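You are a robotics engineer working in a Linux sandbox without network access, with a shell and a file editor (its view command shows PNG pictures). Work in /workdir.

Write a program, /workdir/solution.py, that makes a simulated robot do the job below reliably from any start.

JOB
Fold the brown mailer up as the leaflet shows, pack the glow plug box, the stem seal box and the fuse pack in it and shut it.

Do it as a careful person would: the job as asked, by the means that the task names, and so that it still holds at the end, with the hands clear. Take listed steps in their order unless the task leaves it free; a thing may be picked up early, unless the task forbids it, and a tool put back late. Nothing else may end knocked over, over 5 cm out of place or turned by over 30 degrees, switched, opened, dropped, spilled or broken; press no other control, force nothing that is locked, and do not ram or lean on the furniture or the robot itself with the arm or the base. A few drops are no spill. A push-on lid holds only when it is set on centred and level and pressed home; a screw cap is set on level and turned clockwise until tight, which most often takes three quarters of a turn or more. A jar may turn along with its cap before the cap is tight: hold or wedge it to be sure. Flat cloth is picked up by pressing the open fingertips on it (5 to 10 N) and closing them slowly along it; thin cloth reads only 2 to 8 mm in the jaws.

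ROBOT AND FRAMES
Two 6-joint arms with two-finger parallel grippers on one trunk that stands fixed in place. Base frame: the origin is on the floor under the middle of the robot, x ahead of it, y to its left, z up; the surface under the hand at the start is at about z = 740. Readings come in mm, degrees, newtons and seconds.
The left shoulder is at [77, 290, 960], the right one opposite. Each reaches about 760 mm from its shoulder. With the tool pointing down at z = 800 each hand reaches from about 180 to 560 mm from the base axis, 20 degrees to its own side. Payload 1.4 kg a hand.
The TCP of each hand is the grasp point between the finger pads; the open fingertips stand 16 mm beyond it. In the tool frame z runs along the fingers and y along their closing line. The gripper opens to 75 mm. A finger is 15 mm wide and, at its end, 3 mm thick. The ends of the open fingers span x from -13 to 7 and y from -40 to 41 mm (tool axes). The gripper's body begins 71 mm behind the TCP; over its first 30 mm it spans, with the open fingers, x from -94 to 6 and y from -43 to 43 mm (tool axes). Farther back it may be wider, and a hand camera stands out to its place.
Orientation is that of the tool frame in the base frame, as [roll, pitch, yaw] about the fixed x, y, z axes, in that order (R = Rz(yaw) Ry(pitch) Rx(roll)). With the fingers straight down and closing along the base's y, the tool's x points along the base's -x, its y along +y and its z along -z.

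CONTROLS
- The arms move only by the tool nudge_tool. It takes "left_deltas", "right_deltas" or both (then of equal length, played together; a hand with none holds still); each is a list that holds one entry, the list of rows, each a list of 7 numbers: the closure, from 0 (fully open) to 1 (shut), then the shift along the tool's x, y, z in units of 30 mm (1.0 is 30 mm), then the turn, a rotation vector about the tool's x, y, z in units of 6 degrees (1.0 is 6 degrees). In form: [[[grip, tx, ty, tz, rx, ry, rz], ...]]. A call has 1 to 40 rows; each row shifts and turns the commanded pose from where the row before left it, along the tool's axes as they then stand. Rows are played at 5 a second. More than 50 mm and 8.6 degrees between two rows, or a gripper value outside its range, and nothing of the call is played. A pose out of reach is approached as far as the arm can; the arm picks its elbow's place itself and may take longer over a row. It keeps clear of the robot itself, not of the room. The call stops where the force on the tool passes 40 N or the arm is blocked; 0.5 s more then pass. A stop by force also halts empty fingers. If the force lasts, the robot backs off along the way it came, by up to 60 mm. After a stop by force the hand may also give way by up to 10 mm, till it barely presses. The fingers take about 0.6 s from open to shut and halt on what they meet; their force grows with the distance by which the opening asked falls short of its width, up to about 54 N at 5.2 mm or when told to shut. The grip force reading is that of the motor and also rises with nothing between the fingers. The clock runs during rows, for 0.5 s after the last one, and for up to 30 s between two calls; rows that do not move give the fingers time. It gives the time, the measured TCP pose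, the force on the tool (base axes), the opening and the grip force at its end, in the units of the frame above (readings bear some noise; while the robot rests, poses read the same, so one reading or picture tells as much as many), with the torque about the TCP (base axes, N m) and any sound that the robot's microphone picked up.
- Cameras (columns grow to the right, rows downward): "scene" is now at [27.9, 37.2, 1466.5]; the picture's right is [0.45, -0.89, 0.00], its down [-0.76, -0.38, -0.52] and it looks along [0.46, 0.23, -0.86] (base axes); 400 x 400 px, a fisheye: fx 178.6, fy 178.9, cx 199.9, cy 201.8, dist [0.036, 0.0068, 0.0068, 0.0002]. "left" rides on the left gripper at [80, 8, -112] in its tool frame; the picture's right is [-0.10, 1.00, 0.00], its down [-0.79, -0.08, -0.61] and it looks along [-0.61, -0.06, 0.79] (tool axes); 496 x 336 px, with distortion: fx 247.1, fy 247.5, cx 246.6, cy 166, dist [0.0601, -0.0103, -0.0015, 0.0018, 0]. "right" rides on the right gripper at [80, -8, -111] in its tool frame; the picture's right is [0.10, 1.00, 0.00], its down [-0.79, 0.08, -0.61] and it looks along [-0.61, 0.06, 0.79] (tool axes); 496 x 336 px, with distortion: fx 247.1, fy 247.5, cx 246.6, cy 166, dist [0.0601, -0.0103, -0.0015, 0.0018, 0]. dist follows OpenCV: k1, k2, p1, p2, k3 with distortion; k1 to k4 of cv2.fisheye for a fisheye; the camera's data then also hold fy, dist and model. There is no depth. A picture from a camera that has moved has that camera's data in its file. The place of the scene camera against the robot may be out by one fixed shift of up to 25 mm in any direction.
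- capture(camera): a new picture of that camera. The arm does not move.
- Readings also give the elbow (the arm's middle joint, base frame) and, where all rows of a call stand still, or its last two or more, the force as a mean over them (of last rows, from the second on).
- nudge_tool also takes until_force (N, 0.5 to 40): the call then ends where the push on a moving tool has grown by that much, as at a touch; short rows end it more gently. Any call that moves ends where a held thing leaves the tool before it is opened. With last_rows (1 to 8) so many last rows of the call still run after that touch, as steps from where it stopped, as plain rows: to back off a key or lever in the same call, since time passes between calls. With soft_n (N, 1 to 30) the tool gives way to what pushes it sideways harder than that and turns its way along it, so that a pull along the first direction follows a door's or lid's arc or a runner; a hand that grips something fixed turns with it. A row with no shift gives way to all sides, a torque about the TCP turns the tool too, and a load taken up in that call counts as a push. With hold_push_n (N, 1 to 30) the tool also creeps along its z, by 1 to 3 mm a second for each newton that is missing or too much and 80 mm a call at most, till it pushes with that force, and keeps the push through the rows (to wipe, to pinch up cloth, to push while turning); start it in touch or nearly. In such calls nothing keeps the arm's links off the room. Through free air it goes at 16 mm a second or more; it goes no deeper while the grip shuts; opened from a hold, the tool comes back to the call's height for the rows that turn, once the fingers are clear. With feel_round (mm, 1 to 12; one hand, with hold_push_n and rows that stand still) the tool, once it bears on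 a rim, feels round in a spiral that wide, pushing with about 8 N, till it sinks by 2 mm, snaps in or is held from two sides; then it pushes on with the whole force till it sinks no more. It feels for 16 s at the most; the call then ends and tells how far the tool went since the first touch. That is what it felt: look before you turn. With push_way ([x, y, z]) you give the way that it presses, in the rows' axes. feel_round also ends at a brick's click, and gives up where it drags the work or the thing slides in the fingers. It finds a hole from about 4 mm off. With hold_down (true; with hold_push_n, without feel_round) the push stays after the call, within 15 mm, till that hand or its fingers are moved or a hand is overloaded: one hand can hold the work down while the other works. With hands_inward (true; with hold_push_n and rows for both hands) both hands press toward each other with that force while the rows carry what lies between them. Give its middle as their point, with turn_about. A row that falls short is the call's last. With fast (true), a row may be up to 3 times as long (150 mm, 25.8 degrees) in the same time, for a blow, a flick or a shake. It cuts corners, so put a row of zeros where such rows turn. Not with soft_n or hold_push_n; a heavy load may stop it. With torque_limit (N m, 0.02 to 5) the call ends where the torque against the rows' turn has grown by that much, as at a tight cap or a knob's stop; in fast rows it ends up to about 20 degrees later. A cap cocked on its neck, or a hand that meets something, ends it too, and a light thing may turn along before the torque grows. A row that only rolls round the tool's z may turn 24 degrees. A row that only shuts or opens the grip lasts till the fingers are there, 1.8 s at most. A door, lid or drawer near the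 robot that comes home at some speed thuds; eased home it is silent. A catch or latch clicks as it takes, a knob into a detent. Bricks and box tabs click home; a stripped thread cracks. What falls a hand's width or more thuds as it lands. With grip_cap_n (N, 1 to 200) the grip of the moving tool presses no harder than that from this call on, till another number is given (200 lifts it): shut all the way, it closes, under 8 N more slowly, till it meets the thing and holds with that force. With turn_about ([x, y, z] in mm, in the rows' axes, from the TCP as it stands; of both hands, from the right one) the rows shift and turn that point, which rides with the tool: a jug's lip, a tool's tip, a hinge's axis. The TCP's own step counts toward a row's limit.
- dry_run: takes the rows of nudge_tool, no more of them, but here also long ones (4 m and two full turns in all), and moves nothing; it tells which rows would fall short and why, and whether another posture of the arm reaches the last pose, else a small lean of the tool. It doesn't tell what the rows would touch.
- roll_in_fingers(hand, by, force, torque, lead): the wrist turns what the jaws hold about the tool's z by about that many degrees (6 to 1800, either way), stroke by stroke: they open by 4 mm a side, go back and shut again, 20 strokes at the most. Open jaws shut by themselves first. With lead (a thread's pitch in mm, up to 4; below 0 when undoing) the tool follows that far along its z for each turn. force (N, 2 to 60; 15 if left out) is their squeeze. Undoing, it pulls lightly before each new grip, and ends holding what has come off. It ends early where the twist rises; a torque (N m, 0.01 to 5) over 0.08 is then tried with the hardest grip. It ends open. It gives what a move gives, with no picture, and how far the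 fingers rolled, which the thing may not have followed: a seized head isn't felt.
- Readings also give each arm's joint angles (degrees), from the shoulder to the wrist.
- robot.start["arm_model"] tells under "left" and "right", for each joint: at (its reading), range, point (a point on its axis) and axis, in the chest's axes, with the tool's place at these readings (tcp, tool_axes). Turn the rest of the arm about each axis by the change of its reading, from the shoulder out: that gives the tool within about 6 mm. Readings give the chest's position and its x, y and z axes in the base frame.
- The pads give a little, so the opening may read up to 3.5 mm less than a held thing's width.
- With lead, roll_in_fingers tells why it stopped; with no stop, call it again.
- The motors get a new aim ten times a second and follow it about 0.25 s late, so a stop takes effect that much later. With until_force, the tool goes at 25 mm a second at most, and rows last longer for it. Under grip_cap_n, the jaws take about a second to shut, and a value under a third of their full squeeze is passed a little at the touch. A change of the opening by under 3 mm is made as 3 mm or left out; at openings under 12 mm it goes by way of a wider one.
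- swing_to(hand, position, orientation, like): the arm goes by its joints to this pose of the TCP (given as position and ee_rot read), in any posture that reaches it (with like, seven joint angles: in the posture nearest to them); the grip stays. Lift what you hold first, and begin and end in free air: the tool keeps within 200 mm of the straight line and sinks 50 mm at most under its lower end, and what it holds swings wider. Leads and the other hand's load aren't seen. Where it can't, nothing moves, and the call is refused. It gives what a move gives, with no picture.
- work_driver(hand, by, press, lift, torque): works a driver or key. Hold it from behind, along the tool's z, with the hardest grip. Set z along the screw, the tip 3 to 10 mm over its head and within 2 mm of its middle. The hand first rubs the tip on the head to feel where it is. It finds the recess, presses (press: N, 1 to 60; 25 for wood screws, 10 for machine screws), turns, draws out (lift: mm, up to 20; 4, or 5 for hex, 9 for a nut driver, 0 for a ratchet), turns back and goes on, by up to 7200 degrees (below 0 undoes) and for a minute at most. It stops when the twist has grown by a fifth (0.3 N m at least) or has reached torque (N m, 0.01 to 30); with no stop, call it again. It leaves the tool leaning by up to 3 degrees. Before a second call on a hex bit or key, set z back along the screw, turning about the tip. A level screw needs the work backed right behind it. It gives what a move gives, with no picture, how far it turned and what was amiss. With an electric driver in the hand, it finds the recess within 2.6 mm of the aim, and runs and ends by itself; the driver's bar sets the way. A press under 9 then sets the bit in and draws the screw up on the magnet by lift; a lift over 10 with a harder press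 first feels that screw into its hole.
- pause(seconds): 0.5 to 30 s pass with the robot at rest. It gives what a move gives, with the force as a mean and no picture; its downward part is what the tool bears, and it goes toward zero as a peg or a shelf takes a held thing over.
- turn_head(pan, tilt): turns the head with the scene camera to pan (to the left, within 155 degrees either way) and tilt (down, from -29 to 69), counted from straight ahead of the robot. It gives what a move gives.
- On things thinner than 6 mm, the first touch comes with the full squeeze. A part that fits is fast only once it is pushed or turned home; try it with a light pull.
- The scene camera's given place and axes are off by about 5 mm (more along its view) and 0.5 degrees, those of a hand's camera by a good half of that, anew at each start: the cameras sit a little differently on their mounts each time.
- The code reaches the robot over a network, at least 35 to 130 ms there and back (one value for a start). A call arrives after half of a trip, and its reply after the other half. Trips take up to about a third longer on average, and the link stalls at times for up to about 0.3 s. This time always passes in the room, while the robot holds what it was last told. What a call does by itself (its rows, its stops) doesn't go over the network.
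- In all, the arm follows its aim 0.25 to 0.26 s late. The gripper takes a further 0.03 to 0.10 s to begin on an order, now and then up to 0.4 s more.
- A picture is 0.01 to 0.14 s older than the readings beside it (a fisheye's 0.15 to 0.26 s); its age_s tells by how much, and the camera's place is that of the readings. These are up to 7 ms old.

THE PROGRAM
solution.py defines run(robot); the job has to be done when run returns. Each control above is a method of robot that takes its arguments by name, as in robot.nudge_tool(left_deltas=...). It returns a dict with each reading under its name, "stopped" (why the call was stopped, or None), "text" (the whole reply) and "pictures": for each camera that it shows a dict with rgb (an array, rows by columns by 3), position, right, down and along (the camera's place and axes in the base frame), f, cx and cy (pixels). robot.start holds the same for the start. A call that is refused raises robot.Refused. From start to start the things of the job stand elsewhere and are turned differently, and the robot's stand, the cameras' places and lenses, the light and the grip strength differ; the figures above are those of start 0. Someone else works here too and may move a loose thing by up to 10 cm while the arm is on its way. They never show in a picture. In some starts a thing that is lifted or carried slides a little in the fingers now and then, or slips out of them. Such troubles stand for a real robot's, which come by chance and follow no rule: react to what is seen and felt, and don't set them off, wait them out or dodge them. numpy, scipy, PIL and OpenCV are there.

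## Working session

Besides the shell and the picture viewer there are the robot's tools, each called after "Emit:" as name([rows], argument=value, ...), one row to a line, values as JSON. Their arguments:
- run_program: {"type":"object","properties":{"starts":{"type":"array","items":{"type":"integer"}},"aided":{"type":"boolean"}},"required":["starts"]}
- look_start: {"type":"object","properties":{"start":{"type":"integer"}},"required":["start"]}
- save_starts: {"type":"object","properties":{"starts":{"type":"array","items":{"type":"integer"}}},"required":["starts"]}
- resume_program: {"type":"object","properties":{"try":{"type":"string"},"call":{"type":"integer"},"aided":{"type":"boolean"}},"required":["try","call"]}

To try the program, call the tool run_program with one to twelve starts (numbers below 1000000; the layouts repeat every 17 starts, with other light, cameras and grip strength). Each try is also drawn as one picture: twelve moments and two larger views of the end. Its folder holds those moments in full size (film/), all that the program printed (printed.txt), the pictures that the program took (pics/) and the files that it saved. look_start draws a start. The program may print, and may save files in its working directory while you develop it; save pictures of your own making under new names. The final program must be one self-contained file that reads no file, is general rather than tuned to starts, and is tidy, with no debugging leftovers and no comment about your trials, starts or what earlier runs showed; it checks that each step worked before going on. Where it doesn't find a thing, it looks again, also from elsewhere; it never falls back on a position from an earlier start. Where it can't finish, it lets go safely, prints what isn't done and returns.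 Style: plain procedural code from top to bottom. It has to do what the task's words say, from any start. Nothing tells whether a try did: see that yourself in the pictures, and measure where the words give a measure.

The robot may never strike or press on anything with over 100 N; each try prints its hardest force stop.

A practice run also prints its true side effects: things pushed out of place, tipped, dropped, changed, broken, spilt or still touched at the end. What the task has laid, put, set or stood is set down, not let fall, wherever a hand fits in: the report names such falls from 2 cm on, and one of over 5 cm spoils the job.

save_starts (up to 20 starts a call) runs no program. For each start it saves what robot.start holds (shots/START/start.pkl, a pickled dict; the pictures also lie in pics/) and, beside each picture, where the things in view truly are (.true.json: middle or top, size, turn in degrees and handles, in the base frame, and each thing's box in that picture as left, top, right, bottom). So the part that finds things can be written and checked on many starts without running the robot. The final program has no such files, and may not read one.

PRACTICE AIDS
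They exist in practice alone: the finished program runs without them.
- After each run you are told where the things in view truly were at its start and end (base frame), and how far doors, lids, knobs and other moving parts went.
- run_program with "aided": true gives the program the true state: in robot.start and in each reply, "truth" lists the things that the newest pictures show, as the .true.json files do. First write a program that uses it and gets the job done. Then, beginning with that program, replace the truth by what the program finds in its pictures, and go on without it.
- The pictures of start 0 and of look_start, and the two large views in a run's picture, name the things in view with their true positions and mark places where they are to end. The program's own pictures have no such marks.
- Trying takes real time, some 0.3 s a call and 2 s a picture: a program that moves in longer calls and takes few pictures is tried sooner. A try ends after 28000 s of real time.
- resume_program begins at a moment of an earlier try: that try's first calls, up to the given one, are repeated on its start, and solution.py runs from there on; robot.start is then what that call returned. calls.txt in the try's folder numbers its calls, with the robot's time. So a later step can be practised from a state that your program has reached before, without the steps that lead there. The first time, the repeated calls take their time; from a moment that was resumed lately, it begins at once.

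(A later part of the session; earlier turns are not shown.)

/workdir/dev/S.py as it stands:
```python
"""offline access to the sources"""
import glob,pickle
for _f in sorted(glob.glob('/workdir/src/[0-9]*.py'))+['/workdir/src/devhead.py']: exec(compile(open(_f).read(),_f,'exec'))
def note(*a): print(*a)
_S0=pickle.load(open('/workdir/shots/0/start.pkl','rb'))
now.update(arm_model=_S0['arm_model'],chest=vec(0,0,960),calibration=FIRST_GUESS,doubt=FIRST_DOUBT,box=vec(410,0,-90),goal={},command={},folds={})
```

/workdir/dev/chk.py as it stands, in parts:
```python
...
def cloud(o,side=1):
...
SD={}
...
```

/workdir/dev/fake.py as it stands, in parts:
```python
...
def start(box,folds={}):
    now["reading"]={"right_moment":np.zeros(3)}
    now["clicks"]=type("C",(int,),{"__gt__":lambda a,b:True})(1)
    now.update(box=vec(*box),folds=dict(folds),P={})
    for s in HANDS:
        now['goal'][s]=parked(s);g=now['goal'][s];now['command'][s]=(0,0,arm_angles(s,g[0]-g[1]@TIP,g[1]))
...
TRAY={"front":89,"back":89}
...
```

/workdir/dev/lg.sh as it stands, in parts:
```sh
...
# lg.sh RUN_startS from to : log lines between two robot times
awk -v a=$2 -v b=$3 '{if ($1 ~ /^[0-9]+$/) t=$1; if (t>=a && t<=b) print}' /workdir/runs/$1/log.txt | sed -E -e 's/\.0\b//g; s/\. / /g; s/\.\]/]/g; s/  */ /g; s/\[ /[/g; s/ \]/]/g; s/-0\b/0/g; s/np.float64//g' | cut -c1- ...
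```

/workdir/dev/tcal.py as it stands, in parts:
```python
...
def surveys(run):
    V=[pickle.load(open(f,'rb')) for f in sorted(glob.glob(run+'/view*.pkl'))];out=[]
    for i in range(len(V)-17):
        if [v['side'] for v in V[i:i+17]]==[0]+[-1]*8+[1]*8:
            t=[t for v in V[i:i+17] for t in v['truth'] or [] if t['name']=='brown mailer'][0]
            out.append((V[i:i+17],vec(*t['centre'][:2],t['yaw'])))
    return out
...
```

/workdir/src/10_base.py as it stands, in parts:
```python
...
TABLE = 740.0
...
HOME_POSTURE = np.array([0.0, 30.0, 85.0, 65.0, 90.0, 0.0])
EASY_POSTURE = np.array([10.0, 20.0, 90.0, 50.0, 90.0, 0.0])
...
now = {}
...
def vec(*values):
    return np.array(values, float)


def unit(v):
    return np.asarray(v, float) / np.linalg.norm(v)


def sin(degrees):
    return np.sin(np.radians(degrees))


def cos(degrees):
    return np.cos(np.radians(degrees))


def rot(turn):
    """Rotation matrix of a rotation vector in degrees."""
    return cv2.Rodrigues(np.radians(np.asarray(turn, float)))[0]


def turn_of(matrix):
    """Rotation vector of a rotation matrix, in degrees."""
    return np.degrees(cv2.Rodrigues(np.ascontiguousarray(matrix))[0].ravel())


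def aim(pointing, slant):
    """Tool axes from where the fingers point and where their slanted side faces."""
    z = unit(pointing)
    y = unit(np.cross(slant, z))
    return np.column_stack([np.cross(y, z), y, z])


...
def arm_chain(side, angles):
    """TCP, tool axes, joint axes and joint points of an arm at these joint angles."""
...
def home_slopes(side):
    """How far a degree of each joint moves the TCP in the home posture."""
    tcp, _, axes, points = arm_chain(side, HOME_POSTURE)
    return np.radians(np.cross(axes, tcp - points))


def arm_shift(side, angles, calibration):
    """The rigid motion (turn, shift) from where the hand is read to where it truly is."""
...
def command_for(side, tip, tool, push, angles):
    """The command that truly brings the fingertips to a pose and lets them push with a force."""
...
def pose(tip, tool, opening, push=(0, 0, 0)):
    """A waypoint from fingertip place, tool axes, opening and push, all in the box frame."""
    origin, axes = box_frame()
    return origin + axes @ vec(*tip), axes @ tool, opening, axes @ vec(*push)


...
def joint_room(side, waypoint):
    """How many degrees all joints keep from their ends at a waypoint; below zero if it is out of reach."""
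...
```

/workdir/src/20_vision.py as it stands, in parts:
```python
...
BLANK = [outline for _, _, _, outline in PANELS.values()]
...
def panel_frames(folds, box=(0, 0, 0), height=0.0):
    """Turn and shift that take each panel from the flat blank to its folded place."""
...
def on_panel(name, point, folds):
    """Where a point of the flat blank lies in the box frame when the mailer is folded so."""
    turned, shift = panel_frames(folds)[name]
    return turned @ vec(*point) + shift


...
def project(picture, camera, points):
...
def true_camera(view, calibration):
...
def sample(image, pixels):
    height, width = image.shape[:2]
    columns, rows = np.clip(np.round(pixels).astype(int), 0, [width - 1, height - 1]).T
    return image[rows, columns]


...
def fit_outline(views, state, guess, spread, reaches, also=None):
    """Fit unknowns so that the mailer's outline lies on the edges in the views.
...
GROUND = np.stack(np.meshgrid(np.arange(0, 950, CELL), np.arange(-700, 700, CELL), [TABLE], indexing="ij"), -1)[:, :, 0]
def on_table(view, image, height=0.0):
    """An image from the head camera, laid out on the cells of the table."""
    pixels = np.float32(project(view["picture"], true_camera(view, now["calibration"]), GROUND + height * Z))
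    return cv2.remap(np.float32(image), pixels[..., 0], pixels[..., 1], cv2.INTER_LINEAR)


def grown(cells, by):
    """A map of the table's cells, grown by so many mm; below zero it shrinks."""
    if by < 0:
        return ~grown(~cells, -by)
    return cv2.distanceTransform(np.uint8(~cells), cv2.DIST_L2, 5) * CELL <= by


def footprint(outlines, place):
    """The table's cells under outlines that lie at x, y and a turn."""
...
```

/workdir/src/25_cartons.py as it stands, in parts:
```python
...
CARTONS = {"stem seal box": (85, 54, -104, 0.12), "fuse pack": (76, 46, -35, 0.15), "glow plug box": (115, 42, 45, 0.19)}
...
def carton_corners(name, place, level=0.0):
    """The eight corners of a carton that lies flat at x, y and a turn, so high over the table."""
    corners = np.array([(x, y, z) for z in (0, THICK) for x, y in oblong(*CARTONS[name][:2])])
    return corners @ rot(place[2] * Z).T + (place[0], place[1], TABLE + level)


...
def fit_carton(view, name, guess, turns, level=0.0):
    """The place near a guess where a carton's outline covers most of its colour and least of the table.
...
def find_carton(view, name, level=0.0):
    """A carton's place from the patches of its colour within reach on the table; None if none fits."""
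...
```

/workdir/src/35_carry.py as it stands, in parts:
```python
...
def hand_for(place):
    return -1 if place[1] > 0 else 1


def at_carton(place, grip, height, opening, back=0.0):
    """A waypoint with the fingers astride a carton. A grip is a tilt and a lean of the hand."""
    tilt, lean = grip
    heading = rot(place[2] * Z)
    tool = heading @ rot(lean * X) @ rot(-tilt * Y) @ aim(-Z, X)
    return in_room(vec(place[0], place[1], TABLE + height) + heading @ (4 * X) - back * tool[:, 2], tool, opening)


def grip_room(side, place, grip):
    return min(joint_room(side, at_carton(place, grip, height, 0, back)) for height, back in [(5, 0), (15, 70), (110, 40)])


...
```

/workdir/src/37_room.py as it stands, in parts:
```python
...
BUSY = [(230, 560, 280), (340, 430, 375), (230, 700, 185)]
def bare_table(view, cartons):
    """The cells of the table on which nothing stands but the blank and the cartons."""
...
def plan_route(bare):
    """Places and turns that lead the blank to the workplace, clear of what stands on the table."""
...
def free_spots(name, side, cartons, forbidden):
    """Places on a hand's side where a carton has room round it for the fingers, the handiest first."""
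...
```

```bash
cd /workdir && for s in 1746 1748 1750; do echo "# $s"; awk '/MARK sides/{f=1} f' runs/062_start$s/log.txt | grep -E "MARK|^set |^measured|peek|pinch_lid|tuck_in|RETRY|moved" | sed -E -e 's/\.0\b//g; s/\. / /g; s/\.\]/]/g; s/  */ /g; s/\[ /[/g; s/ \]/]/g; s/-0\b/0/g; s/np.float64//g; s/ (L|R)(fe|be|t|i|o)=[0-9]+//g' | sed -E "s/\{'name.*'centre': (\[[^]]*\]).*'yaw': ([-0-9.]*).*/\1 \2/" | cut -c1-150 | grep -vE "tuck_in l" ; done; cat runs/062_start1735/printed.txt | tail -5
```

```text
# 1746
=== MARK sides t 958.6 (416,7,-94) F=90 B=89 own [414 7 -94]
set [-26 2.1 5.3] 53.1 [418, 34, 752] 177
measured [414 6.9 -94] {} 35 of 50
set [37.8 1.3 4.7] 45.4 [413, -29, 752] -3
measured [414.5 7.7 -94] {} 35 of 49
set [9.4 2.3 25.4] 41.4 [415, -2, 773] -95
measured [414.8 6.4 -94] {} 37 of 50
=== MARK packed t 1145.6 (416,8,-94) F=90 B=89 own [415 6 -94]
measured [414.7 6.3 -94.2] {} 36 of 57
measured [415.8 8.3 -94] {'lid': 0} 232 of 292
1166 pinch_lid r[78 55 155] e[1 -3 1] F[0 2 -1] o66 
1168 pinch_lid r[78 56 154] e[1 -2 0] F[-1 -1 -1] o2 B=90 lid=2
1170 pinch_lid r[77 49 154] e[0 -2 1] F[-2 -3 -2] o2 B=91 lid=6
=== MARK wings t 1209.9 (416,8,-91) F=90 B=91 Rw=88 Lw=172 lid=44 own [416 8 -94]
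1218 tuck_in r[33 -42 209] e[3 -5 -2] F[-3 3 1] o0 box(417,8,-91)
1224 tuck_in r[31 -29 105] e[1 -6 -5] F[-3 5 -2] o0 box(430,11,-89) lid=47 tuck=116
1233 tuck_in r[27 -76 101] e[-3 -2 -1] F[2 -2 2] o0 box(431,13,-87) tuck=105
=== MARK tucked t 1238.3 (431,13,-87) F=90 B=91 Rw=88 Lw=172 lid=67 tuck=105 own [416 8 -94]
measured [425 10.8 -90.1] {} 78 of 196
measured [430 13.4 -87.7] {} 317 of 444
peek F=89 Lw=103 lid=91 Rw=89
peek box(431,13,-88) B=91 F=89 Lw=103 lid=91 Rw=89 tuck=88
=== MARK shut t 1287.4 (431,13,-88) F=89 B=91 Rw=89 Lw=103 lid=91 tuck=88 own [430 13 -88]
# 1748
=== MARK sides t 927.1 (420,10,-94) F=89 B=89 own [420 8 -94]
set [-26.1 1.8 7.9] 53.2 [422, 34, 752] -3
measured [422.3 10.3 -94.1] {} 28 of 31
set [36.6 1.6 6.2] 45.6 [420, -26, 752] 176
measured [422.9 10.8 -94.4] {} 29 of 35
set [9.9 2.9 31] 41.6 [423, 2, 773] -95
measured [422.7 11.1 -94.5] {} 34 of 45
=== MARK packed t 1106.9 (422,11,-94) F=89 B=89 own [423 11 -94]
measured [422.6 11.8 -94.4] {} 33 of 40
measured [422.6 12 -94.4] {'lid': 0} 244 of 320
1127 pinch_lid r[76 57 156] e[-1 -1 2] F[-1 -2 -1] o66 
1129 pinch_lid r[76 58 155] e[-1 -1 1] F[-1 1 -2] o2 B=90 lid=2
1130 pinch_lid r[77 49 155] e[0 -2 2] F[-1 -4 -2] o2 lid=5
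=== MARK wings t 1169.8 (428,11,-92) F=90 B=91 Lw=172 lid=45 Rw=88 own [423 12 -94]
1178 tuck_in r[33 -41 210] e[3 -4 -1] F[-3 1 1] o0 
1184 tuck_in r[29 -28 106] e[-1 -4 -3] F[-3 5 -1] o0 box(440,12,-90) lid=48 tuck=115
1193 tuck_in r[27 -74 102] e[-3 0 0] F[3 -1 2] o0 box(440,14,-89) F=89
=== MARK tucked t 1198.3 (440,14,-89) F=89 B=91 Lw=172 lid=67 tuck=105 Rw=88 own [423 12 -94]
moved [422.6 12 -94.4] [438.6 16 -90.4]
measured [435.8 13.7 -89.9] {} 43 of 184
measured [441.3 15.5 -89.1] {} 272 of 460
peek F=89 Lw=103 lid=91 Rw=89
peek B=91 F=89 Lw=103 lid=91 Rw=89 tuck=88
=== MARK shut t 1246.1 (440,14,-89) F=89 B=91 Lw=103 lid=91 tuck=88 Rw=89 own [441 15 -89]
# 1750
=== MARK sides t 747.1 (418,4,-94) F=89 B=89 own [417 5 -93]
set [-26.9 2.9 7.5] 53.4 [418, 32, 751] 177
measured [417.6 5.2 -93.7] {} 63 of 81
set [35.3 3.7 6.3] 45 [417, -29, 752] 177
measured [418.9 7.3 -93.7] {} 59 of 68
set [9.4 3.6 27.9] 41.6 [420, 3, 773] 86
measured [418.8 7.3 -93.8] {} 63 of 80
=== MARK packed t 919.4 (419,7,-94) F=89 B=89 own [419 7 -94]
measured [419.3 7.7 -93.3] {} 65 of 87
measured [420.4 7.4 -93.8] {'lid': 0} 281 of 352
940 pinch_lid r[76 57 157] e[-1 -1 3] F[-2 -1 -1] o66 
942 pinch_lid r[76 58 156] e[-1 -1 2] F[-1 0 -2] o2 box(420,6,-93) B=90 lid=2
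943 pinch_lid r[76 50 156] e[-1 -2 3] F[-1 -2 -5] o2 lid=6
=== MARK wings t 982.1 (423,5,-91) F=90 B=91 Lw=172 lid=45 Rw=88 own [420 7 -94]
990 tuck_in r[30 -40 212] e[0 -3 1] F[-3 2 1] o0 
996 tuck_in r[29 -25 107] e[-1 -1 -2] F[-3 5 -2] o0 box(438,7,-88) lid=48 tuck=117
1005 tuck_in r[27 -73 102] e[-3 1 0] F[0 -1 2] o0 box(436,9,-87) F=89 lid=67 tuck=105
=== MARK tucked t 1009.9 (435,9,-87) F=89 B=91 Lw=172 lid=67 tuck=105 Rw=88 own [420 7 -94]
measured [430.2 8.6 -90.7] {} 51 of 182
measured [437.2 10.1 -87.6] {} 309 of 456
peek box(436,9,-88) F=89 Lw=103 lid=92 Rw=89
peek box(436,9,-88) B=91 F=89 Lw=103 lid=92 Rw=89 tuck=88
=== MARK shut t 1059.1 (436,9,-88) F=89 B=91 Lw=103 lid=92 tuck=88 Rw=89 own [437 10 -88]
```

```bash
cd /workdir && cd dev && cat > thook.py <<'E'
from fake import *
start((435,11,-88),{**TRAY,'back':91,'lid':66,'tuck':104,('wing',-1):103,('wing',1):89})
F=panel_frames(now['folds']);W=F['wing',-1]
names=['lid','tuck','front',('top',-1),('inner',-1),('outer',-1),('front ear',-1),('wing',-1)]
def clear(P,names):
    out=[]
    for n in names:
        R,t=F[n];Q=(P-t)@R;out.append((round(float(np.hypot(sample(SD[n],Q[:,:2]+500),np.maximum(np.abs(Q[:,2]-1.5)-1.5,0)).min()),1),str(n)))
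    return min(out)
def dense(o):
    P=[]
    for z in np.r_[16:-30:-2,-30:-61:-5]:
        xs=np.interp(-z,[-16,0,20,45,60],[-7,-16,-35,-62,-94]);t=np.interp(-z,[-16,0,30,60],[2.5,5,12,24])
        P+=[(x,s*(o/2+t),z-16) for s in(-1,1) for x in np.linspace(xs,6,max(5,int((6-xs)/4)))]
    c,l=cloud(o,-1);return np.vstack([P,c[l%10>1]])
C=dense(0);res=[]
print('edge',[on_panel(('wing',-1),(-92-r,248-r*23/63.5,1.5),now['folds']).round() for r in (0,15,30,45)])
for az in (20,30,40,50):
  for el in (0,15,30,45,55):
    d=vec(sin(az),cos(az)*cos(el),-cos(az)*sin(el));up=unit(np.cross(np.cross(d,Z),d))
    for roll in range(0,360,20):
        T=aim(d,rot(d*roll)@up)
        m=joint_room(-1,pose((-80,-20,90),T,0))
        if m<8: continue
        best=(-1,)
        for r in (18,23,28,33):
          for inn in (8,12,16):
            tip=on_panel(('wing',-1),(-92-r,248-r*23/63.5-5,3+inn),now['folds'])
            P=np.vstack([C@T.T+tip-k*d for k in (0,8,16)]);P2=np.vstack([C@T.T+tip-k*X for k in (8,16,24)])
            c=min(clear(P,names),clear(P2,names[:-1]),(round(P[:,2].min()),'table'))
            if c[0]>best[0]: best=(c[0],c[1],az,el,roll,r,inn,round(m),tip.round())
        res.append(best)
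for b in sorted(res,key=lambda b:-b[0])[:14]: print(b)
E
python3 thook.py
```

```text
edge [array([-92., -44., 119.]), array([-89., -45., 103.]), array([-85., -46.,  88.]), array([-82., -46.,  72.])]
(0.0, 'lid', 20, 30, 0, 18, 8, 25, array([-79., -40., 100.]))
(0.0, "('wing', -1)", 20, 30, 20, 18, 8, 26, array([-79., -40., 100.]))
(0.0, "('wing', -1)", 20, 30, 40, 18, 8, 26, array([-79., -40., 100.]))
(0.0, "('wing', -1)", 20, 30, 60, 18, 8, 25, array([-79., -40., 100.]))
(0.0, "('wing', -1)", 20, 30, 80, 18, 8, 24, array([-79., -40., 100.]))
(0.0, "('wing', -1)", 20, 30, 100, 18, 8, 23, array([-79., -40., 100.]))
(0.0, "('wing', -1)", 20, 30, 120, 18, 8, 11, array([-79., -40., 100.]))
(0.0, "('wing', -1)", 20, 30, 260, 18, 8, 15, array([-79., -40., 100.]))
(0.0, "('wing', -1)", 20, 30, 280, 18, 8, 18, array([-79., -40., 100.]))
(0.0, "('wing', -1)", 20, 30, 300, 18, 8, 20, array([-79., -40., 100.]))
(0.0, "('wing', -1)", 20, 30, 320, 18, 8, 22, array([-79., -40., 100.]))
(0.0, "('wing', -1)", 20, 30, 340, 18, 8, 24, array([-79., -40., 100.]))
(0.0, 'lid', 20, 45, 0, 18, 8, 37, array([-79., -40., 100.]))
(0.0, "('wing', -1)", 20, 45, 20, 18, 8, 37, array([-79., -40., 100.]))
```

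```bash
cd /workdir && grep -nE "^park|^carton|^held|^set |MARK|moved" runs/062_start1735/log.txt | sed -E "s/\{'name.*'centre': (\[[^]]*\]).*'yaw': ([-0-9.]*).*/\1 \2/" | cut -c1-150 | head -16; cd dev; cat > tv.py <<'E'
from S import *
import sys
for f in sorted(glob.glob('/workdir/runs/'+sys.argv[1]+'/view*.pkl')):
    v=pickle.load(open(f,'rb'))
    if v['side']: continue
    s=' '.join(f"{t['name'][:4]}{t['centre'][:2]}{t['yaw']}" for t in sorted(v['truth'] or [],key=lambda t:t['name']) if t['name'] in CARTONS or t['name']=='brown mailer')
    if s!=globals().get('last'): print(f[-7:-4],s)
    last=s
E
python3 tv.py 062_start1735 | head -20
```

```text
24:park glow plug box [552.  466.3 108.8] [520. 380.   0.] (30, -11) 18
26:carton glow plug box [551.  464.3 105. ] 0.76 0.98 [550.0, 467.0, 748.0] 105.0
31:held 43.2 1.3451728859549252
38:set [-247.1  153.     7.3] 43.2 [520.0, 382.0, 748.0] 1.0
83:=== MARK placed t 220.9 (358,11,-104) own [ 356.   11. -104.]
107:=== MARK back t 316.4 (399,3,-89) B=73 Rbe=11 own [400.   2. -88.]
144:=== MARK front t 425.2 (372,2,-91) F=73 B=69 Rfe=4 Rbe=11 own [373.   0. -91.]
186:=== MARK ears t 607.5 (381,2,-90) F=74 Lbe=89 Lfe=88 B=55 Rfe=87 Ro=39 Rbe=92 own [381.   0. -90.]
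221:=== MARK first side t 708.0 (387,5,-89) F=88 Lbe=89 Lfe=87 B=88 Rfe=90 Ro=90 Rbe=90 Rt=91 Ri=88 own [388.   5. -90.]
248:=== MARK sides t 789.6 (418,6,-94) F=89 Lbe=90 Lfe=90 Li=89 Lo=90 Lt=90 B=89 Rfe=90 Ro=90 Rbe=90 Rt=91 Ri=88 own [418.   8. -94.]
250:carton stem seal box [ 698.1 -190.3    7.8] 0.55 0.89 [671.0, -190.0, 748.0] -172.0
255:held 52.7 6.381476484527182
264:set [-27.5   3.7   8.4] 52.7 [421.0, 34.0, 749.0] 177.0
268:moved [418.4   8.2 -93.7] [438.4 140.2 -27.7]
272:carton fuse pack [ 611.1 -223.1  280. ] 0.45 0.98 [593.0, -221.0, 748.0] -81.0
275:moved [438.5 144.8 -27.2] [450.5 172.8   2.8]
000 brow[351.0, 146.0]-94.0 fuse[372.0, -223.0]-124.0 glow[550.0, 467.0]105.0 stem[529.0, -115.0]175.0
025 brow[351.0, 146.0]-94.0 fuse[372.0, -223.0]-124.0 glow[520.0, 382.0]1.0 stem[529.0, -115.0]175.0
029 brow[356.0, 53.0]-110.0 fuse[372.0, -223.0]-124.0 glow[520.0, 382.0]1.0 stem[500.0, -194.0]160.0
030 brow[358.0, 11.0]-104.0 fuse[382.0, -228.0]-110.0 glow[520.0, 382.0]1.0 stem[500.0, -214.0]165.0
050 brow[374.0, 13.0]-92.0 glow[520.0, 382.0]1.0 stem[514.0, -211.0]170.0
051 brow[375.0, 13.0]-92.0 glow[520.0, 382.0]1.0 stem[515.0, -210.0]170.0
053 brow[399.0, 3.0]-89.0 fuse[484.0, -231.0]-92.0 glow[520.0, 382.0]1.0 stem[551.0, -206.0]178.0
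055 brow[454.0, 2.0]-82.0 fuse[566.0, -226.0]-84.0 glow[520.0, 382.0]1.0 stem[629.0, -196.0]-174.0
056 brow[467.0, 2.0]-80.0 fuse[588.0, -223.0]-82.0 glow[520.0, 382.0]1.0 stem[650.0, -192.0]-172.0
057 brow[372.0, 2.0]-91.0 fuse[609.0, -220.0]-82.0 glow[520.0, 382.0]1.0 stem[671.0, -190.0]-172.0
059 brow[384.0, 3.0]-90.0 fuse[609.0, -220.0]-82.0 glow[520.0, 382.0]1.0 stem[671.0, -190.0]-172.0
061 brow[378.0, -1.0]-90.0 fuse[609.0, -220.0]-82.0 glow[520.0, 382.0]1.0 stem[671.0, -190.0]-172.0
063 brow[378.0, 1.0]-90.0 fuse[609.0, -220.0]-82.0 glow[520.0, 382.0]1.0 stem[671.0, -190.0]-172.0
064 brow[387.0, 1.0]-90.0 fuse[609.0, -220.0]-82.0 glow[520.0, 382.0]1.0 stem[671.0, -190.0]-172.0
066 brow[381.0, 6.0]-90.0 fuse[609.0, -220.0]-82.0 stem[671.0, -190.0]-172.0
068 brow[381.0, 2.0]-90.0 fuse[609.0, -220.0]-82.0 glow[520.0, 382.0]1.0 stem[671.0, -190.0]-172.0
070 brow[382.0, 2.0]-90.0 fuse[609.0, -220.0]-82.0 glow[520.0, 382.0]1.0 stem[671.0, -190.0]-172.0
071 brow[387.0, 5.0]-89.0 fuse[609.0, -220.0]-82.0 glow[520.0, 382.0]1.0 stem[671.0, -190.0]-172.0
073 brow[415.0, 11.0]-92.0 fuse[609.0, -220.0]-82.0 glow[520.0, 382.0]1.0 stem[671.0, -190.0]-172.0
074 brow[418.0, 6.0]-94.0 fuse[609.0, -220.0]-82.0 glow[520.0, 382.0]1.0 stem[671.0, -190.0]-172.0
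```

View /workdir/runs/062_start1735/film.png

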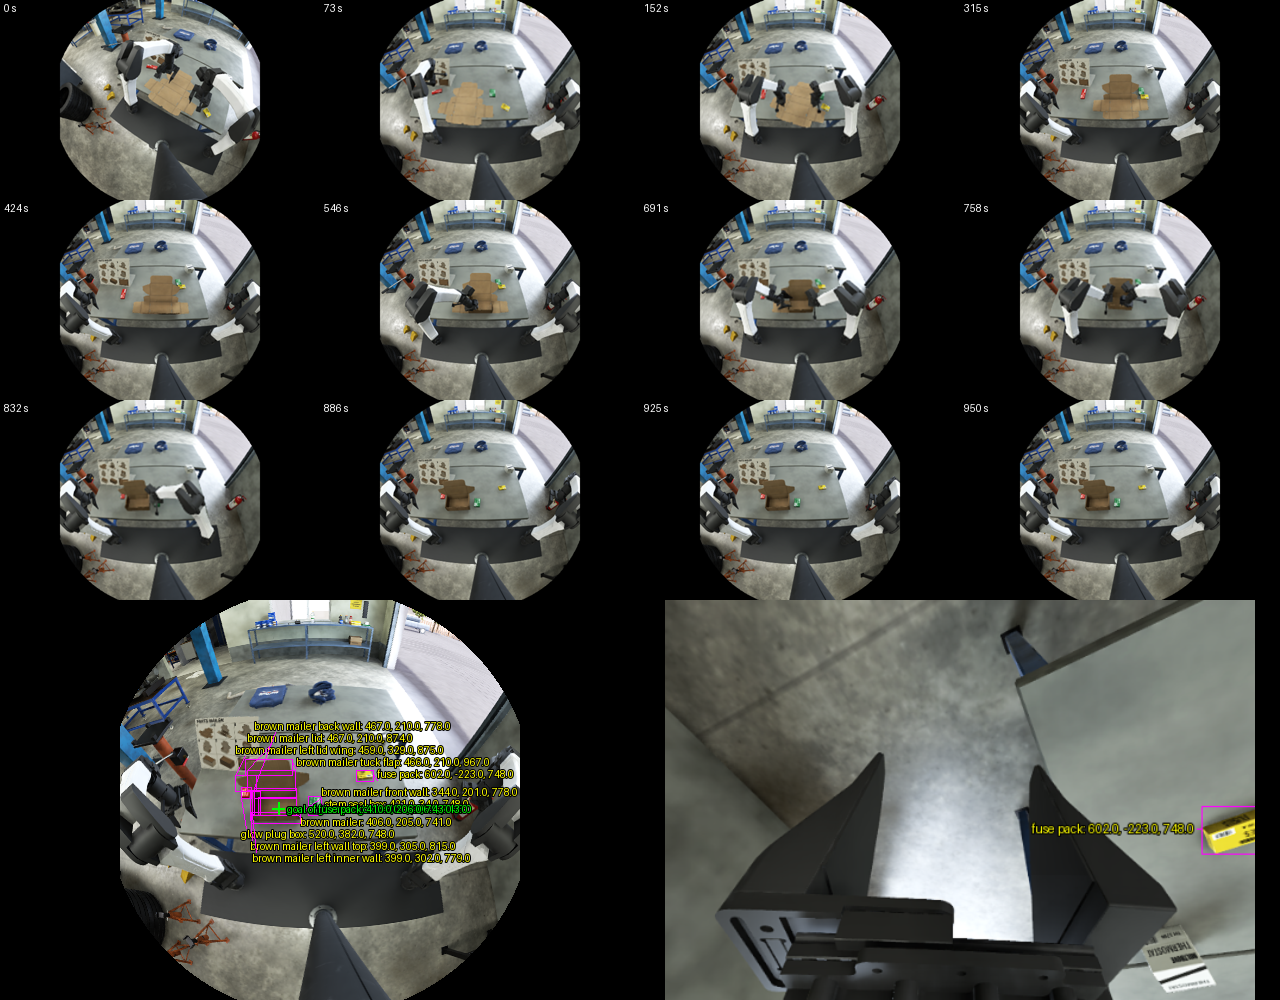

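```bash
cd /workdir/dev && cat troom.py; python3 - <<'E'
from S import *
for f in sorted(glob.glob('/workdir/runs/062_start1735/view*.pkl'))[74:84]:
    v=pickle.load(open(f,'rb'));now.update(v['now'])
    print(f[-7:-4],v['side'],[(t['name'][:4],t['centre'],t['yaw'],t['tilt']) for t in v['truth'] if t['name'] in ('stem seal box','fuse pack')],find_carton(v,'stem seal box'),find_carton(v,'fuse pack'))
v=pickle.load(open('/workdir/runs/062_start1735/view026.pkl','rb'));now.update(v['now']);print(v['side'])
cartons={n:find_carton(v,n) for n in CARTONS};print(cartons)
bare=bare_table(v,cartons);route=plan_route(bare)
busy = grown(np.any([footprint(BLANK, place) for place in [now["box"], *route]], 0), 12)
for nearest, farthest, half_width in BUSY: busy |= (GROUND[..., 0] > nearest) & (GROUND[..., 0] < farthest) & (np.abs(GROUND[..., 1]) < half_width)
im=np.dstack([on_table(v,v['picture']['rgb'][...,i]) for i in (2,1,0)]);im[~bare]*=.4;im[busy]=im[busy]*.7+(60,0,0)
cv2.imwrite('/workdir/tmp/a.png',cv2.resize(np.uint8(im[::-1,::-1]),None,fx=2,fy=2))
for n in CARTONS:
    sp=free_spots(n,hand_for(cartons[n]),cartons,busy|~bare);print(n,len(sp),[(s,round(grip_room(1,s,(30,0)))) for s in sp[:6]])
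E
```

```text
from fake import *
import S as _S, sys
from items import layout
LEAF={10:(570,130),3:(630,140),14:(570,220),4:(750,250),9:(640,200),12:(600,280),11:(600,200)}
EDGE={1:-470,7:-470,11:-480,12:-480,4:-520,15:-510,2:-510}
tiles=[]
for s in map(int,sys.argv[1:]):
    T=layout(s);T.setdefault('glow plug box',(420,330,0));C={n:vec(*T[n]) for n in CARTONS}
    print('## layout',s);start(T['brown mailer']);lf=LEAF.get(s,(650,280))
    x,y=GROUND[...,0],GROUND[...,1];B=(x>230)&(y>EDGE.get(s,-560))&(y<560)&~((x>lf[0])&(y>lf[1]))&~((x>750)&(y<-350))|grown(footprint(BLANK,now['box']),20)
    _S.where_is=lambda n:C[n].copy();_S.bare_table=lambda *a:B;_S.locate=lambda d:None;_S.holds=lambda *a:True;_S.fit_carton=lambda v,n,p,t:(p,1,1)
    _S.truth=lambda n:None;_S.note=lambda *a:a[0]=="grip" and print("   ",a[1],round(a[2]));_S.bear_down=lambda s,f,d=0:move({s:shifted(s,(-14)*Z)})
    _S.note=lambda *a:a[0]=='park' and (print(a[1][:4],*a[2:],end='; '),C.update({a[1]:a[3]}))
    route=make_room();_,_,_,busy=DEV['plan'];print(' route',route[0],len(route),'max y',np.abs(route[:,1]).max())
    bad=[n for n in C if (busy&carton_cells(n,C[n])).any()]
    if bad: print(' STILL IN WAY',bad)
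    slide_mailer(route)
    im=np.dstack([B*90+busy*60]*3).astype(np.uint8)
    for n,c in zip(C,[(0,255,0),(0,255,255),(0,0,255)]): im[carton_cells(n,vec(*T[n]))]=np.array(c)//2;im[carton_cells(n,C[n])]=c
    im[footprint(BLANK,vec(*T['brown mailer']))]=(60,120,180)
    im=np.ascontiguousarray(im[::-1,::-1][25:-25]);cv2.putText(im,str(s),(3,18),0,.7,(0,255,255),2);tiles.append(im)
while len(tiles)%4: tiles.append(tiles[0]*0)
cv2.imwrite('/workdir/tmp/m.png',np.vstack([np.hstack(tiles[i:i+4]) for i in range(0,len(tiles),4)]))
074 0 [('stem', [671.0, -190.0, 748.0], -172.0, 0), ('fuse', [609.0, -220.0, 748.0], -82.0, 0)] [ 681.3 -186.6   13.5] [ 609.3 -217.9  105.8]
075 0 [('stem', [671.0, -190.0, 748.0], -172.0, 0), ('fuse', [609.0, -220.0, 748.0], -82.0, 0)] [ 681.2 -186.8   12. ] [ 609.2 -216.9  105.2]
076 0 [('stem', [671.0, -190.0, 748.0], -172.0, 0), ('fuse', [609.0, -220.0, 748.0], -82.0, 0)] [ 680.6 -186.8   11.5] [ 608.5 -215.4  105.2]
077 1 [('stem', [671.0, -190.0, 748.0], -172.0, 0), ('fuse', [609.0, -220.0, 748.0], -82.0, 0)] [ 697.8 -190.5    8.2] [ 623.  -220.7   97.2]
078 1 [('stem', [421.0, 34.0, 748.0], 177.0, 0), ('fuse', [593.0, -221.0, 748.0], -81.0, 0)] [423.2  36.   -4.2] [ 590.7 -218.   103.8]
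079 0 [('stem', [421.0, 34.0, 748.0], 177.0, 0), ('fuse', [593.0, -221.0, 748.0], -81.0, 0)] [421.5  31.8  -1.2] [ 593.5 -218.7  100.5]
080 0 [('stem', [421.0, 34.0, 748.0], 177.0, 0), ('fuse', [593.0, -221.0, 748.0], -81.0, 0)] [422.1  32.    0. ] [ 593.1 -218.6  102.2]
081 1 [('stem', [421.0, 34.0, 748.0], 177.0, 0), ('fuse', [593.0, -221.0, 748.0], -81.0, 0)] None [ 610.9 -223.1   99.5]
082 0 [('stem', [421.0, 34.0, 748.0], 177.0, 0), ('fuse', [596.0, -222.0, 748.0], -80.0, 0)] [421.8  31.8  -0.2] [ 595.9 -219.1  102. ]
083 0 [('stem', [421.0, 34.0, 748.0], 177.0, 0), ('fuse', [596.0, -222.0, 748.0], -80.0, 0)] [421.7  31.8   0.8] [ 595.8 -219.4  102.2]
0
{'stem seal box': array([ 529.5, -115.8,    2.2]), 'fuse pack': array([ 371.6, -220.7,   56.5]), 'glow plug box': array([521.9, 382. ,   5. ])}
stem seal box 857 [(array([ 500., -380.,    0.]), -26), (array([ 500., -360.,    0.]), -27), (array([ 520., -380.,    0.]), -20), (array([ 520., -360.,    0.]), -22), (array([ 500., -380.,  -30.]), -24), (array([ 500., -380.,   30.]), -26)]
fuse pack 915 [(array([ 500., -380.,    0.]), -26), (array([ 500., -360.,    0.]), -27), (array([ 520., -380.,    0.]), -20), (array([ 520., -360.,    0.]), -22), (array([ 500., -380.,  -30.]), -24), (array([ 500., -380.,   30.]), -26)]
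glow plug box 721 [(array([500., 400., -30.]), -64), (array([540., 400.,   0.]), -64), (array([520., 420.,   0.]), -64), (array([520., 380., -30.]), -64), (array([520., 400., -30.]), -64), (array([480., 440.,   0.]), -64)]
```

View /workdir/tmp/a.png

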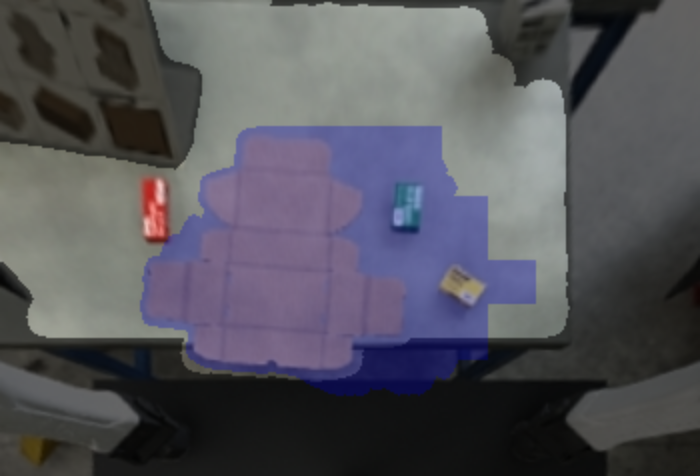

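```bash
cd /workdir/dev && python3 - <<'E'
from S import *
import S
for run in ('062_start1735','062_start1750'):
  v=pickle.load(open(f'/workdir/runs/{run}/view001.pkl','rb'));now.update(v['now']);S.home_slopes.cache_clear()
  print(now['arm_model']['right']['at'],now['arm_model']['right']['range'],now['chest'])
  for h,b in [(5,0),(15,70),(110,40)]:
    w=at_carton(vec(500,-380,0),(30,0),h,0,b);print(joint_room(1,w),command_for(1,*w[:2],np.zeros(3),EASY_POSTURE)[2])
E
python3 - <<'E'
import sys;sys.path.insert(0,'/workdir/dev')
from S import *
for n in (77,81):
    v=pickle.load(open(f'/workdir/runs/062_start1735/view0{n}.pkl','rb'));now.update(v['now']);print(v['angles'],v['tcp'],v['camera'][0],v['picture'].get('age_s'),arm_chain(1,v['angles'])[0],now['calibration'][15:30])
    name='stem seal box' if n==77 else 'fuse pack';t=[t for t in v['truth'] if t['name']==name][0]
    im=v['picture']['rgb'][...,::-1].copy()
    for p in project(v['picture'],true_camera(v,now['calibration']),carton_corners(name,vec(*t['centre'][:2],t['yaw']))): cv2.circle(im,tuple(np.int32(p)),2,(255,0,255),-1)
    cv2.imwrite(f'/workdir/tmp/b{n}.png',im)
cv2.imwrite('/workdir/tmp/a.png',np.hstack([cv2.imread(f'/workdir/tmp/b{n}.png') for n in (77,81)]))
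E
```

```text
[45.61, 20.12, 0.0, 87.17, 72.27, 90.37, 45.13] [[-148.0, 173.0], [-88.0, 118.0], [0.0, 0.0], [2.0, 175.0], [-88.0, 88.0], [2.0, 178.0], [-118.0, 118.0]] [  0.   -0.1 960.1]
64.71666156908455 [-11.7  38.  110.3   1.5  84.2 -10.2]
59.28713073503732 [-12.8  22.1 115.7  12.   83.6 -11.2]
59.94585698081791 [-12.3  18.1 103.6  28.1  83.9 -10.7]
[27.34, 9.17, 0.0, 94.04, 76.51, 89.58, 26.83] [[-148.0, 173.0], [-88.0, 118.0], [0.0, 0.0], [2.0, 175.0], [-88.0, 88.0], [2.0, 178.0], [-118.0, 118.0]] [ -0.2   0.1 960.1]
64.80216423509484 [-11.7  38.  110.2   1.5  84.2 -10.2]
59.360643468453546 [-12.9  22.1 115.6  12.   83.6 -11.2]
59.942504511150474 [-12.4  18.1 103.5  28.1  83.9 -10.7]
[10.9 56.5 57.  32.  88.7 -3.1] [ 638.  -187.2  840. ] [ 513.6 -227.1  887.7] 0.027 [ 637.8 -187.4  840.2] [-0.2 -0.1  1.5  3.9  0.4  2.4 -1.2  0.5 -1.3 -0.1  0.2  0.4  1.1  0.8 -5.1]
[ 18.4  65.5  37.3  81.6 118.9  95.2] [ 545.9 -182.9  833.1] [509.6 -64.8 892.6] 0.017 [ 545.8 -182.8  833.4] [-0.2 -0.1  1.5  3.9  0.4  2.4 -1.2  0.5 -1.3 -0.1  0.2  0.4  1.1  0.8 -5.1]
```

View /workdir/tmp/a.png

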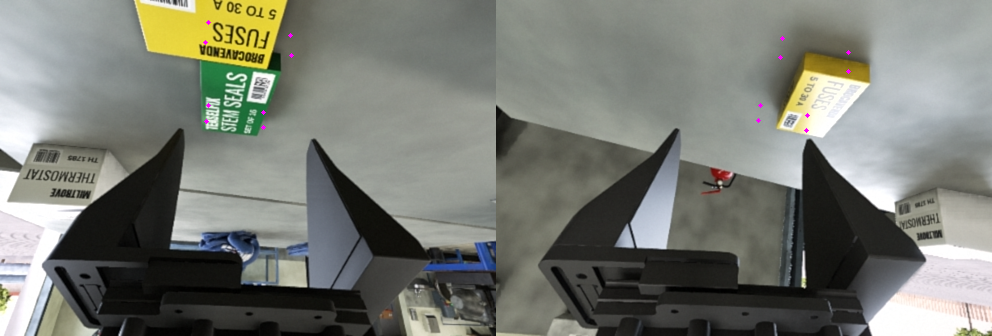

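```bash
cd /workdir/dev && python3 - <<'E'
from S import *
import S
for n in (26,77,81):
    v=pickle.load(open(f'/workdir/runs/062_start1735/view0{n}.pkl','rb'));now.update(v['now']);print(now['calibration'],now['chest'])
    w=at_carton(vec(500,-380,0),(30,0),5,0,0);print(joint_room(1,w),command_for(1,*w[:2],np.zeros(3),EASY_POSTURE)[2])
    if v['side']:
        R,t=arm_shift(1,v['angles'],now['calibration']);print(R@v['tcp']+t-v['tcp'],turn_of(R),true_camera(v,now['calibration'])[0]-v['camera'][0])
print(home_slopes(1),arm_chain(1,HOME_POSTURE)[0])
E
grep -E "^calib" /workdir/runs/062_start1735/log.txt | cut -c1-200;  grep -hE "^carton" /workdir/runs/062_start17{46,48,50,42}/log.txt | cut -c1-100
```

```text
[ 0.  -0.2  1.4  1.1 -0.6  1.4  1.5  0.1  4.7  0.2 -0.5  0.4  1.  -0.7 -4.2 -0.1 -0.3  1.3  4.2  0.4  2.6 -1.   0.6 -1.7 -0.1  0.3  0.5  1.1  0.6 -5.4 -7.6  4.8 -2.4  0.1  0.2  0.1] [  0.   -0.1 960.1]
-20.72213867143472 [-12.3  34.5 115.7  -5.   83.1 -13.2]
[-0.  -0.   1.2  1.2 -0.6  1.4  1.3  0.   5.4  0.1 -0.6  0.4  1.  -0.8 -3.2 -0.2 -0.1  1.5  3.9  0.4  2.4 -1.2  0.5 -1.3 -0.1  0.2  0.4  1.1  0.8 -5.1 -8.2  6.2 -1.8  0.   0.1  0.1] [  0.   -0.1 960.1]
-20.518616299289803 [-12.4  34.7 115.5  -5.1  83.  -13.2]
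[  1.   -4.5 -16.1] [-0.2  5.7 -2.5] [ 5.1  1.5 -2.1]
[-0.  -0.   1.2  1.2 -0.6  1.4  1.3  0.   5.4  0.1 -0.6  0.4  1.  -0.8 -3.2 -0.2 -0.1  1.5  3.9  0.4  2.4 -1.2  0.5 -1.3 -0.1  0.2  0.4  1.1  0.8 -5.1 -8.2  6.2 -1.8  0.   0.1  0.1] [  0.   -0.1 960.1]
-20.518616299289803 [-12.4  34.7 115.5  -5.1  83.  -13.2]
[ 5.9 -8.2 -4.8] [-1.9  3.6 -2.2] [15.  -5.2 -5.1]
[[-0.   6.2  0. ]
 [-1.1 -0.  -5.9]
 [-5.1 -0.  -3.5]
 [-4.2 -0.   0.8]
 [ 0.  -2.9 -0. ]
 [ 0.   0.8  0. ]] [ 415.4 -300.1  899.2]
calibrated 3827 6229 2 [-2.6 -0.3  1.7 -1.2 -1.6 -1.4  1.2 -1.3] [349.4 145.3 -94.1]
calibrated 4083 6506 2 [-1.3  0.7 -0.2  0.7 -0.3 -1.2  1.1 -0.3] [ 356.4   10.8 -104.2]
carton stem seal box [ 417.9 -345.4  326. ] 0.55 1.0 [427.0, -347.0, 748.0] 145.0
carton fuse pack [432.8 -43.2   4.8] 0.91 0.95 [437.0, -41.0, 748.0] 5.0
carton stem seal box [ 501.5 -380.9   -0.5] 0.7 0.99 [509.0, -381.0, 748.0] 179.0
carton fuse pack [ 376.4 -421.4   -0.2] 0.88 0.99 [386.0, -424.0, 748.0] 0.0
carton glow plug box [301.7 458.7 307.5] 0.76 0.99 [305.0, 460.0, 748.0] -52.0
carton fuse pack [ 432.2 -373.4  271.8] 0.83 0.97 [433.0, -377.0, 748.0] 91.0
carton glow plug box [405.1 365.1 288. ] 0.76 1.0 [408.0, 364.0, 748.0] -72.0
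carton stem seal box [ 297.2 -200.7  103.8] 0.38 0.99 [298.0, -200.0, 748.0] 104.0
carton stem seal box [ 307.2 -226.7   91.5] 0.45 0.99 [308.0, -226.0, 748.0] 91.0
carton stem seal box [ 382.2 -418.3   -0.8] 0.69 1.0 [386.0, -420.0, 748.0] 0.0
carton fuse pack [ 501.8 -380.9   -1.2] 0.84 0.98 [506.0, -382.0, 748.0] 179.0
carton glow plug box [501.5 380.2  -0.5] 0.79 0.99 [504.0, 379.0, 748.0] -1.0
carton fuse pack [ 414.  -287.7  286.2] 0.81 0.99 [419.0, -292.0, 748.0] 106.0
carton stem seal box [ 384.9 -426.2    8. ] 0.7 1.0 [391.0, -429.0, 748.0] -172.0
carton fuse pack [ 501.9 -359.7   -1.2] 0.83 0.98 [509.0, -361.0, 748.0] 179.0
carton glow plug box [402.  443.5  53. ] 0.74 0.96 [404.0, 443.0, 748.0] -127.0
carton fuse pack [ 590.3 -375.9   78.5] 0.85 0.97 [590.0, -376.0, 748.0] -101.0
carton glow plug box [440.1 341.9  58.2] 0.77 0.92 [445.0, 345.0, 748.0] -122.0
carton stem seal box [ 460.8 -304.5   48.8] 0.79 0.99 [462.0, -306.0, 748.0] 48.0
carton stem seal box [ 399.1 -421.     0.5] 0.74 0.99 [402.0, -422.0, 748.0] 0.0
carton fuse pack [ 520.8 -401.7  332.5] 0.7 0.99 [524.0, -403.0, 748.0] 151.0
carton glow plug box [500.  382.3   0.5] 0.8 0.97 [502.0, 382.0, 748.0] -180.0
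```

```bash
cd /workdir/dev && python3 - <<'E'
from tcal import *
import S
S.note=lambda *a:0
run='/workdir/runs/062_start1735'
SV=surveys(run);V,t=SV[1];now.update(pickle.load(open(run+'/view077.pkl','rb'))['now']);now['folds']={}
for v in V[9:]:
    cam=true_camera(v,now['calibration']);fr=panel_frames({},t,TABLE)
    x,C,n=fit_outline([v],lambda x:(fr,[(cam[0]+x[:3],rot(x[3:])@cam[1])]),np.zeros(6),np.diag(vec(8,8,8,2,2,2)**2),(12,8,5,4,3,3))
    print(v['angles'].round(),v['tcp'].round(),x,n)
for f in sorted(glob.glob(run+'/view*.pkl'))[76:]:
    v=pickle.load(open(f,'rb'))
    if v['side']==1:
        for tt in v['truth']:
            if tt['name'] in CARTONS:
                p,e,c=fit_carton(v,tt['name'],vec(*tt['centre'][:2],tt['yaw']),(0,));print(f[-7:-4],v['angles'].round(),v['tcp'].round(),tt['name'],(p[:2]-tt['centre'][:2]).round(),round(e,2),round(c,2))
E
sed -n '/^ *4[0-9][0-9]/p' /workdir/runs/062_start1735/calls.txt | sed -n 25,45p | cut -c1-150
```

```text
[ 21.  11. 114.  50.  89. -19.] [ 330. -208.  884.] [ 1.1  0.7  1.4 -0.1 -0.3  0.3] 361
[ 22.  39.  82.  53.  89. -70.] [ 482. -177.  848.] [ 1.1  2.7  1.9 -0.6 -0.1 -0. ] 277
[ 11.  20. 118.  -3.  57. -98.] [ 530. -156.  903.] [ 3.2  3.9  2.2 -0.2 -0.5  0.4] 331
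[ 0. 35. 98. 41. 45. -3.] [ 428. -183.  854.] [ 0.4  1.3  1.3 -0.3 -0.2  0.2] 347
[  6.   5. 150. -11.  46.  34.] [ 320. -139.  864.] [ 2.4 -0.7  0.6 -0.2 -0.5 -0. ] 247
[ 38.  21. 114.  39.  89.  35.] [296. -83. 833.] [ 1.1  0.9 -0.3 -0.4 -0.4  0.3] 256
[ 46.  31.  93.  42.  82. -28.] [347.  -2. 855.] [ 0.8 -0.2  1.7 -0.8 -0.4  0.2] 294
[39. 33. 96. 26. 98. 36.] [417.  -5. 840.] [-2.2  2.7 -0.4 -0.6 -0.4  0.4] 371
077 [11. 56. 57. 32. 89. -3.] [ 638. -187.  840.] glow plug box [0. 0.] 0.0 0.0
077 [11. 56. 57. 32. 89. -3.] [ 638. -187.  840.] stem seal box [27.  0.] 0.55 0.89
077 [11. 56. 57. 32. 89. -3.] [ 638. -187.  840.] fuse pack [14. -0.] 0.93 0.94
078 [ 50.  36.  82.  37. 113.  47.] [408.  55. 880.] glow plug box [0. 0.] 0.0 0.0
078 [ 50.  36.  82.  37. 113.  47.] [408.  55. 880.] stem seal box [2. 2.] 0.73 0.96
078 [ 50.  36.  82.  37. 113.  47.] [408.  55. 880.] fuse pack [-2.  4.] 0.4 0.97
081 [ 18.  66.  37.  82. 119.  95.] [ 546. -183.  833.] glow plug box [0. 0.] 0.0 0.0
081 [ 18.  66.  37.  82. 119.  95.] [ 546. -183.  833.] stem seal box [0. 0.] 0.0 0.0
081 [ 18.  66.  37.  82. 119.  95.] [ 546. -183.  833.] fuse pack [18. -2.] 0.45 0.98
084 [  -1.   67.   31.   82.   61. -104.] [ 585. -263.  849.] glow plug box [18. 28.] 0.64 0.77
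084 [  -1.   67.   31.   82.   61. -104.] [ 585. -263.  849.] stem seal box [20. 10.] 0.66 0.96
084 [  -1.   67.   31.   82.   61. -104.] [ 585. -263.  849.] fuse pack [19.  2.] 0.85 0.95
087 [ 18.  66.  38.  81. 118.  96.] [ 548. -180.  829.] glow plug box [0. 0.] 0.0 0.0
087 [ 18.  66.  38.  81. 118.  96.] [ 548. -180.  829.] stem seal box [0. 0.] 0.0 0.0
087 [ 18.  66.  38.  81. 118.  96.] [ 548. -180.  829.] fuse pack [18. -3.] 0.45 0.98
090 [ 18.  70.  28.  82. 119.  95.] [ 572. -178.  834.] glow plug box [0. 0.] 0.0 0.0
090 [ 18.  70.  28.  82. 119.  95.] [ 572. -178.  834.] stem seal box [0. 0.] 0.0 0.0
090 [ 18.  70.  28.  82. 119.  95.] [ 572. -178.  834.] fuse pack [21. -4.] 0.61 0.97
093 [ 18.  74.  20.  81. 116.  94.] [ 587. -163.  830.] glow plug box [0. 0.] 0.0 0.0
093 [ 18.  74.  20.  81. 116.  94.] [ 587. -163.  830.] stem seal box [0. 0.] 0.0 0.0
093 [ 18.  74.  20.  81. 116.  94.] [ 587. -163.  830.] fuse pack [25. -6.] 0.75 0.96
424 836.7 s nudge_tool
425 837.7 s nudge_tool
426 838.7 s nudge_tool
427 840.5 s nudge_tool
428 842.3 s nudge_tool
429 842.4 s capture
430 845.0 s nudge_tool
431 847.8 s nudge_tool
432 847.9 s capture
433 848.2 s capture
434 851.8 s nudge_tool
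435 853.7 s nudge_tool
436 853.8 s capture
437 856.3 s nudge_tool
438 857.8 s nudge_tool
439 861.5 s nudge_tool
440 861.5 s capture
441 861.9 s capture
442 866.7 s nudge_tool
443 868.5 s nudge_tool
444 868.6 s capture
```

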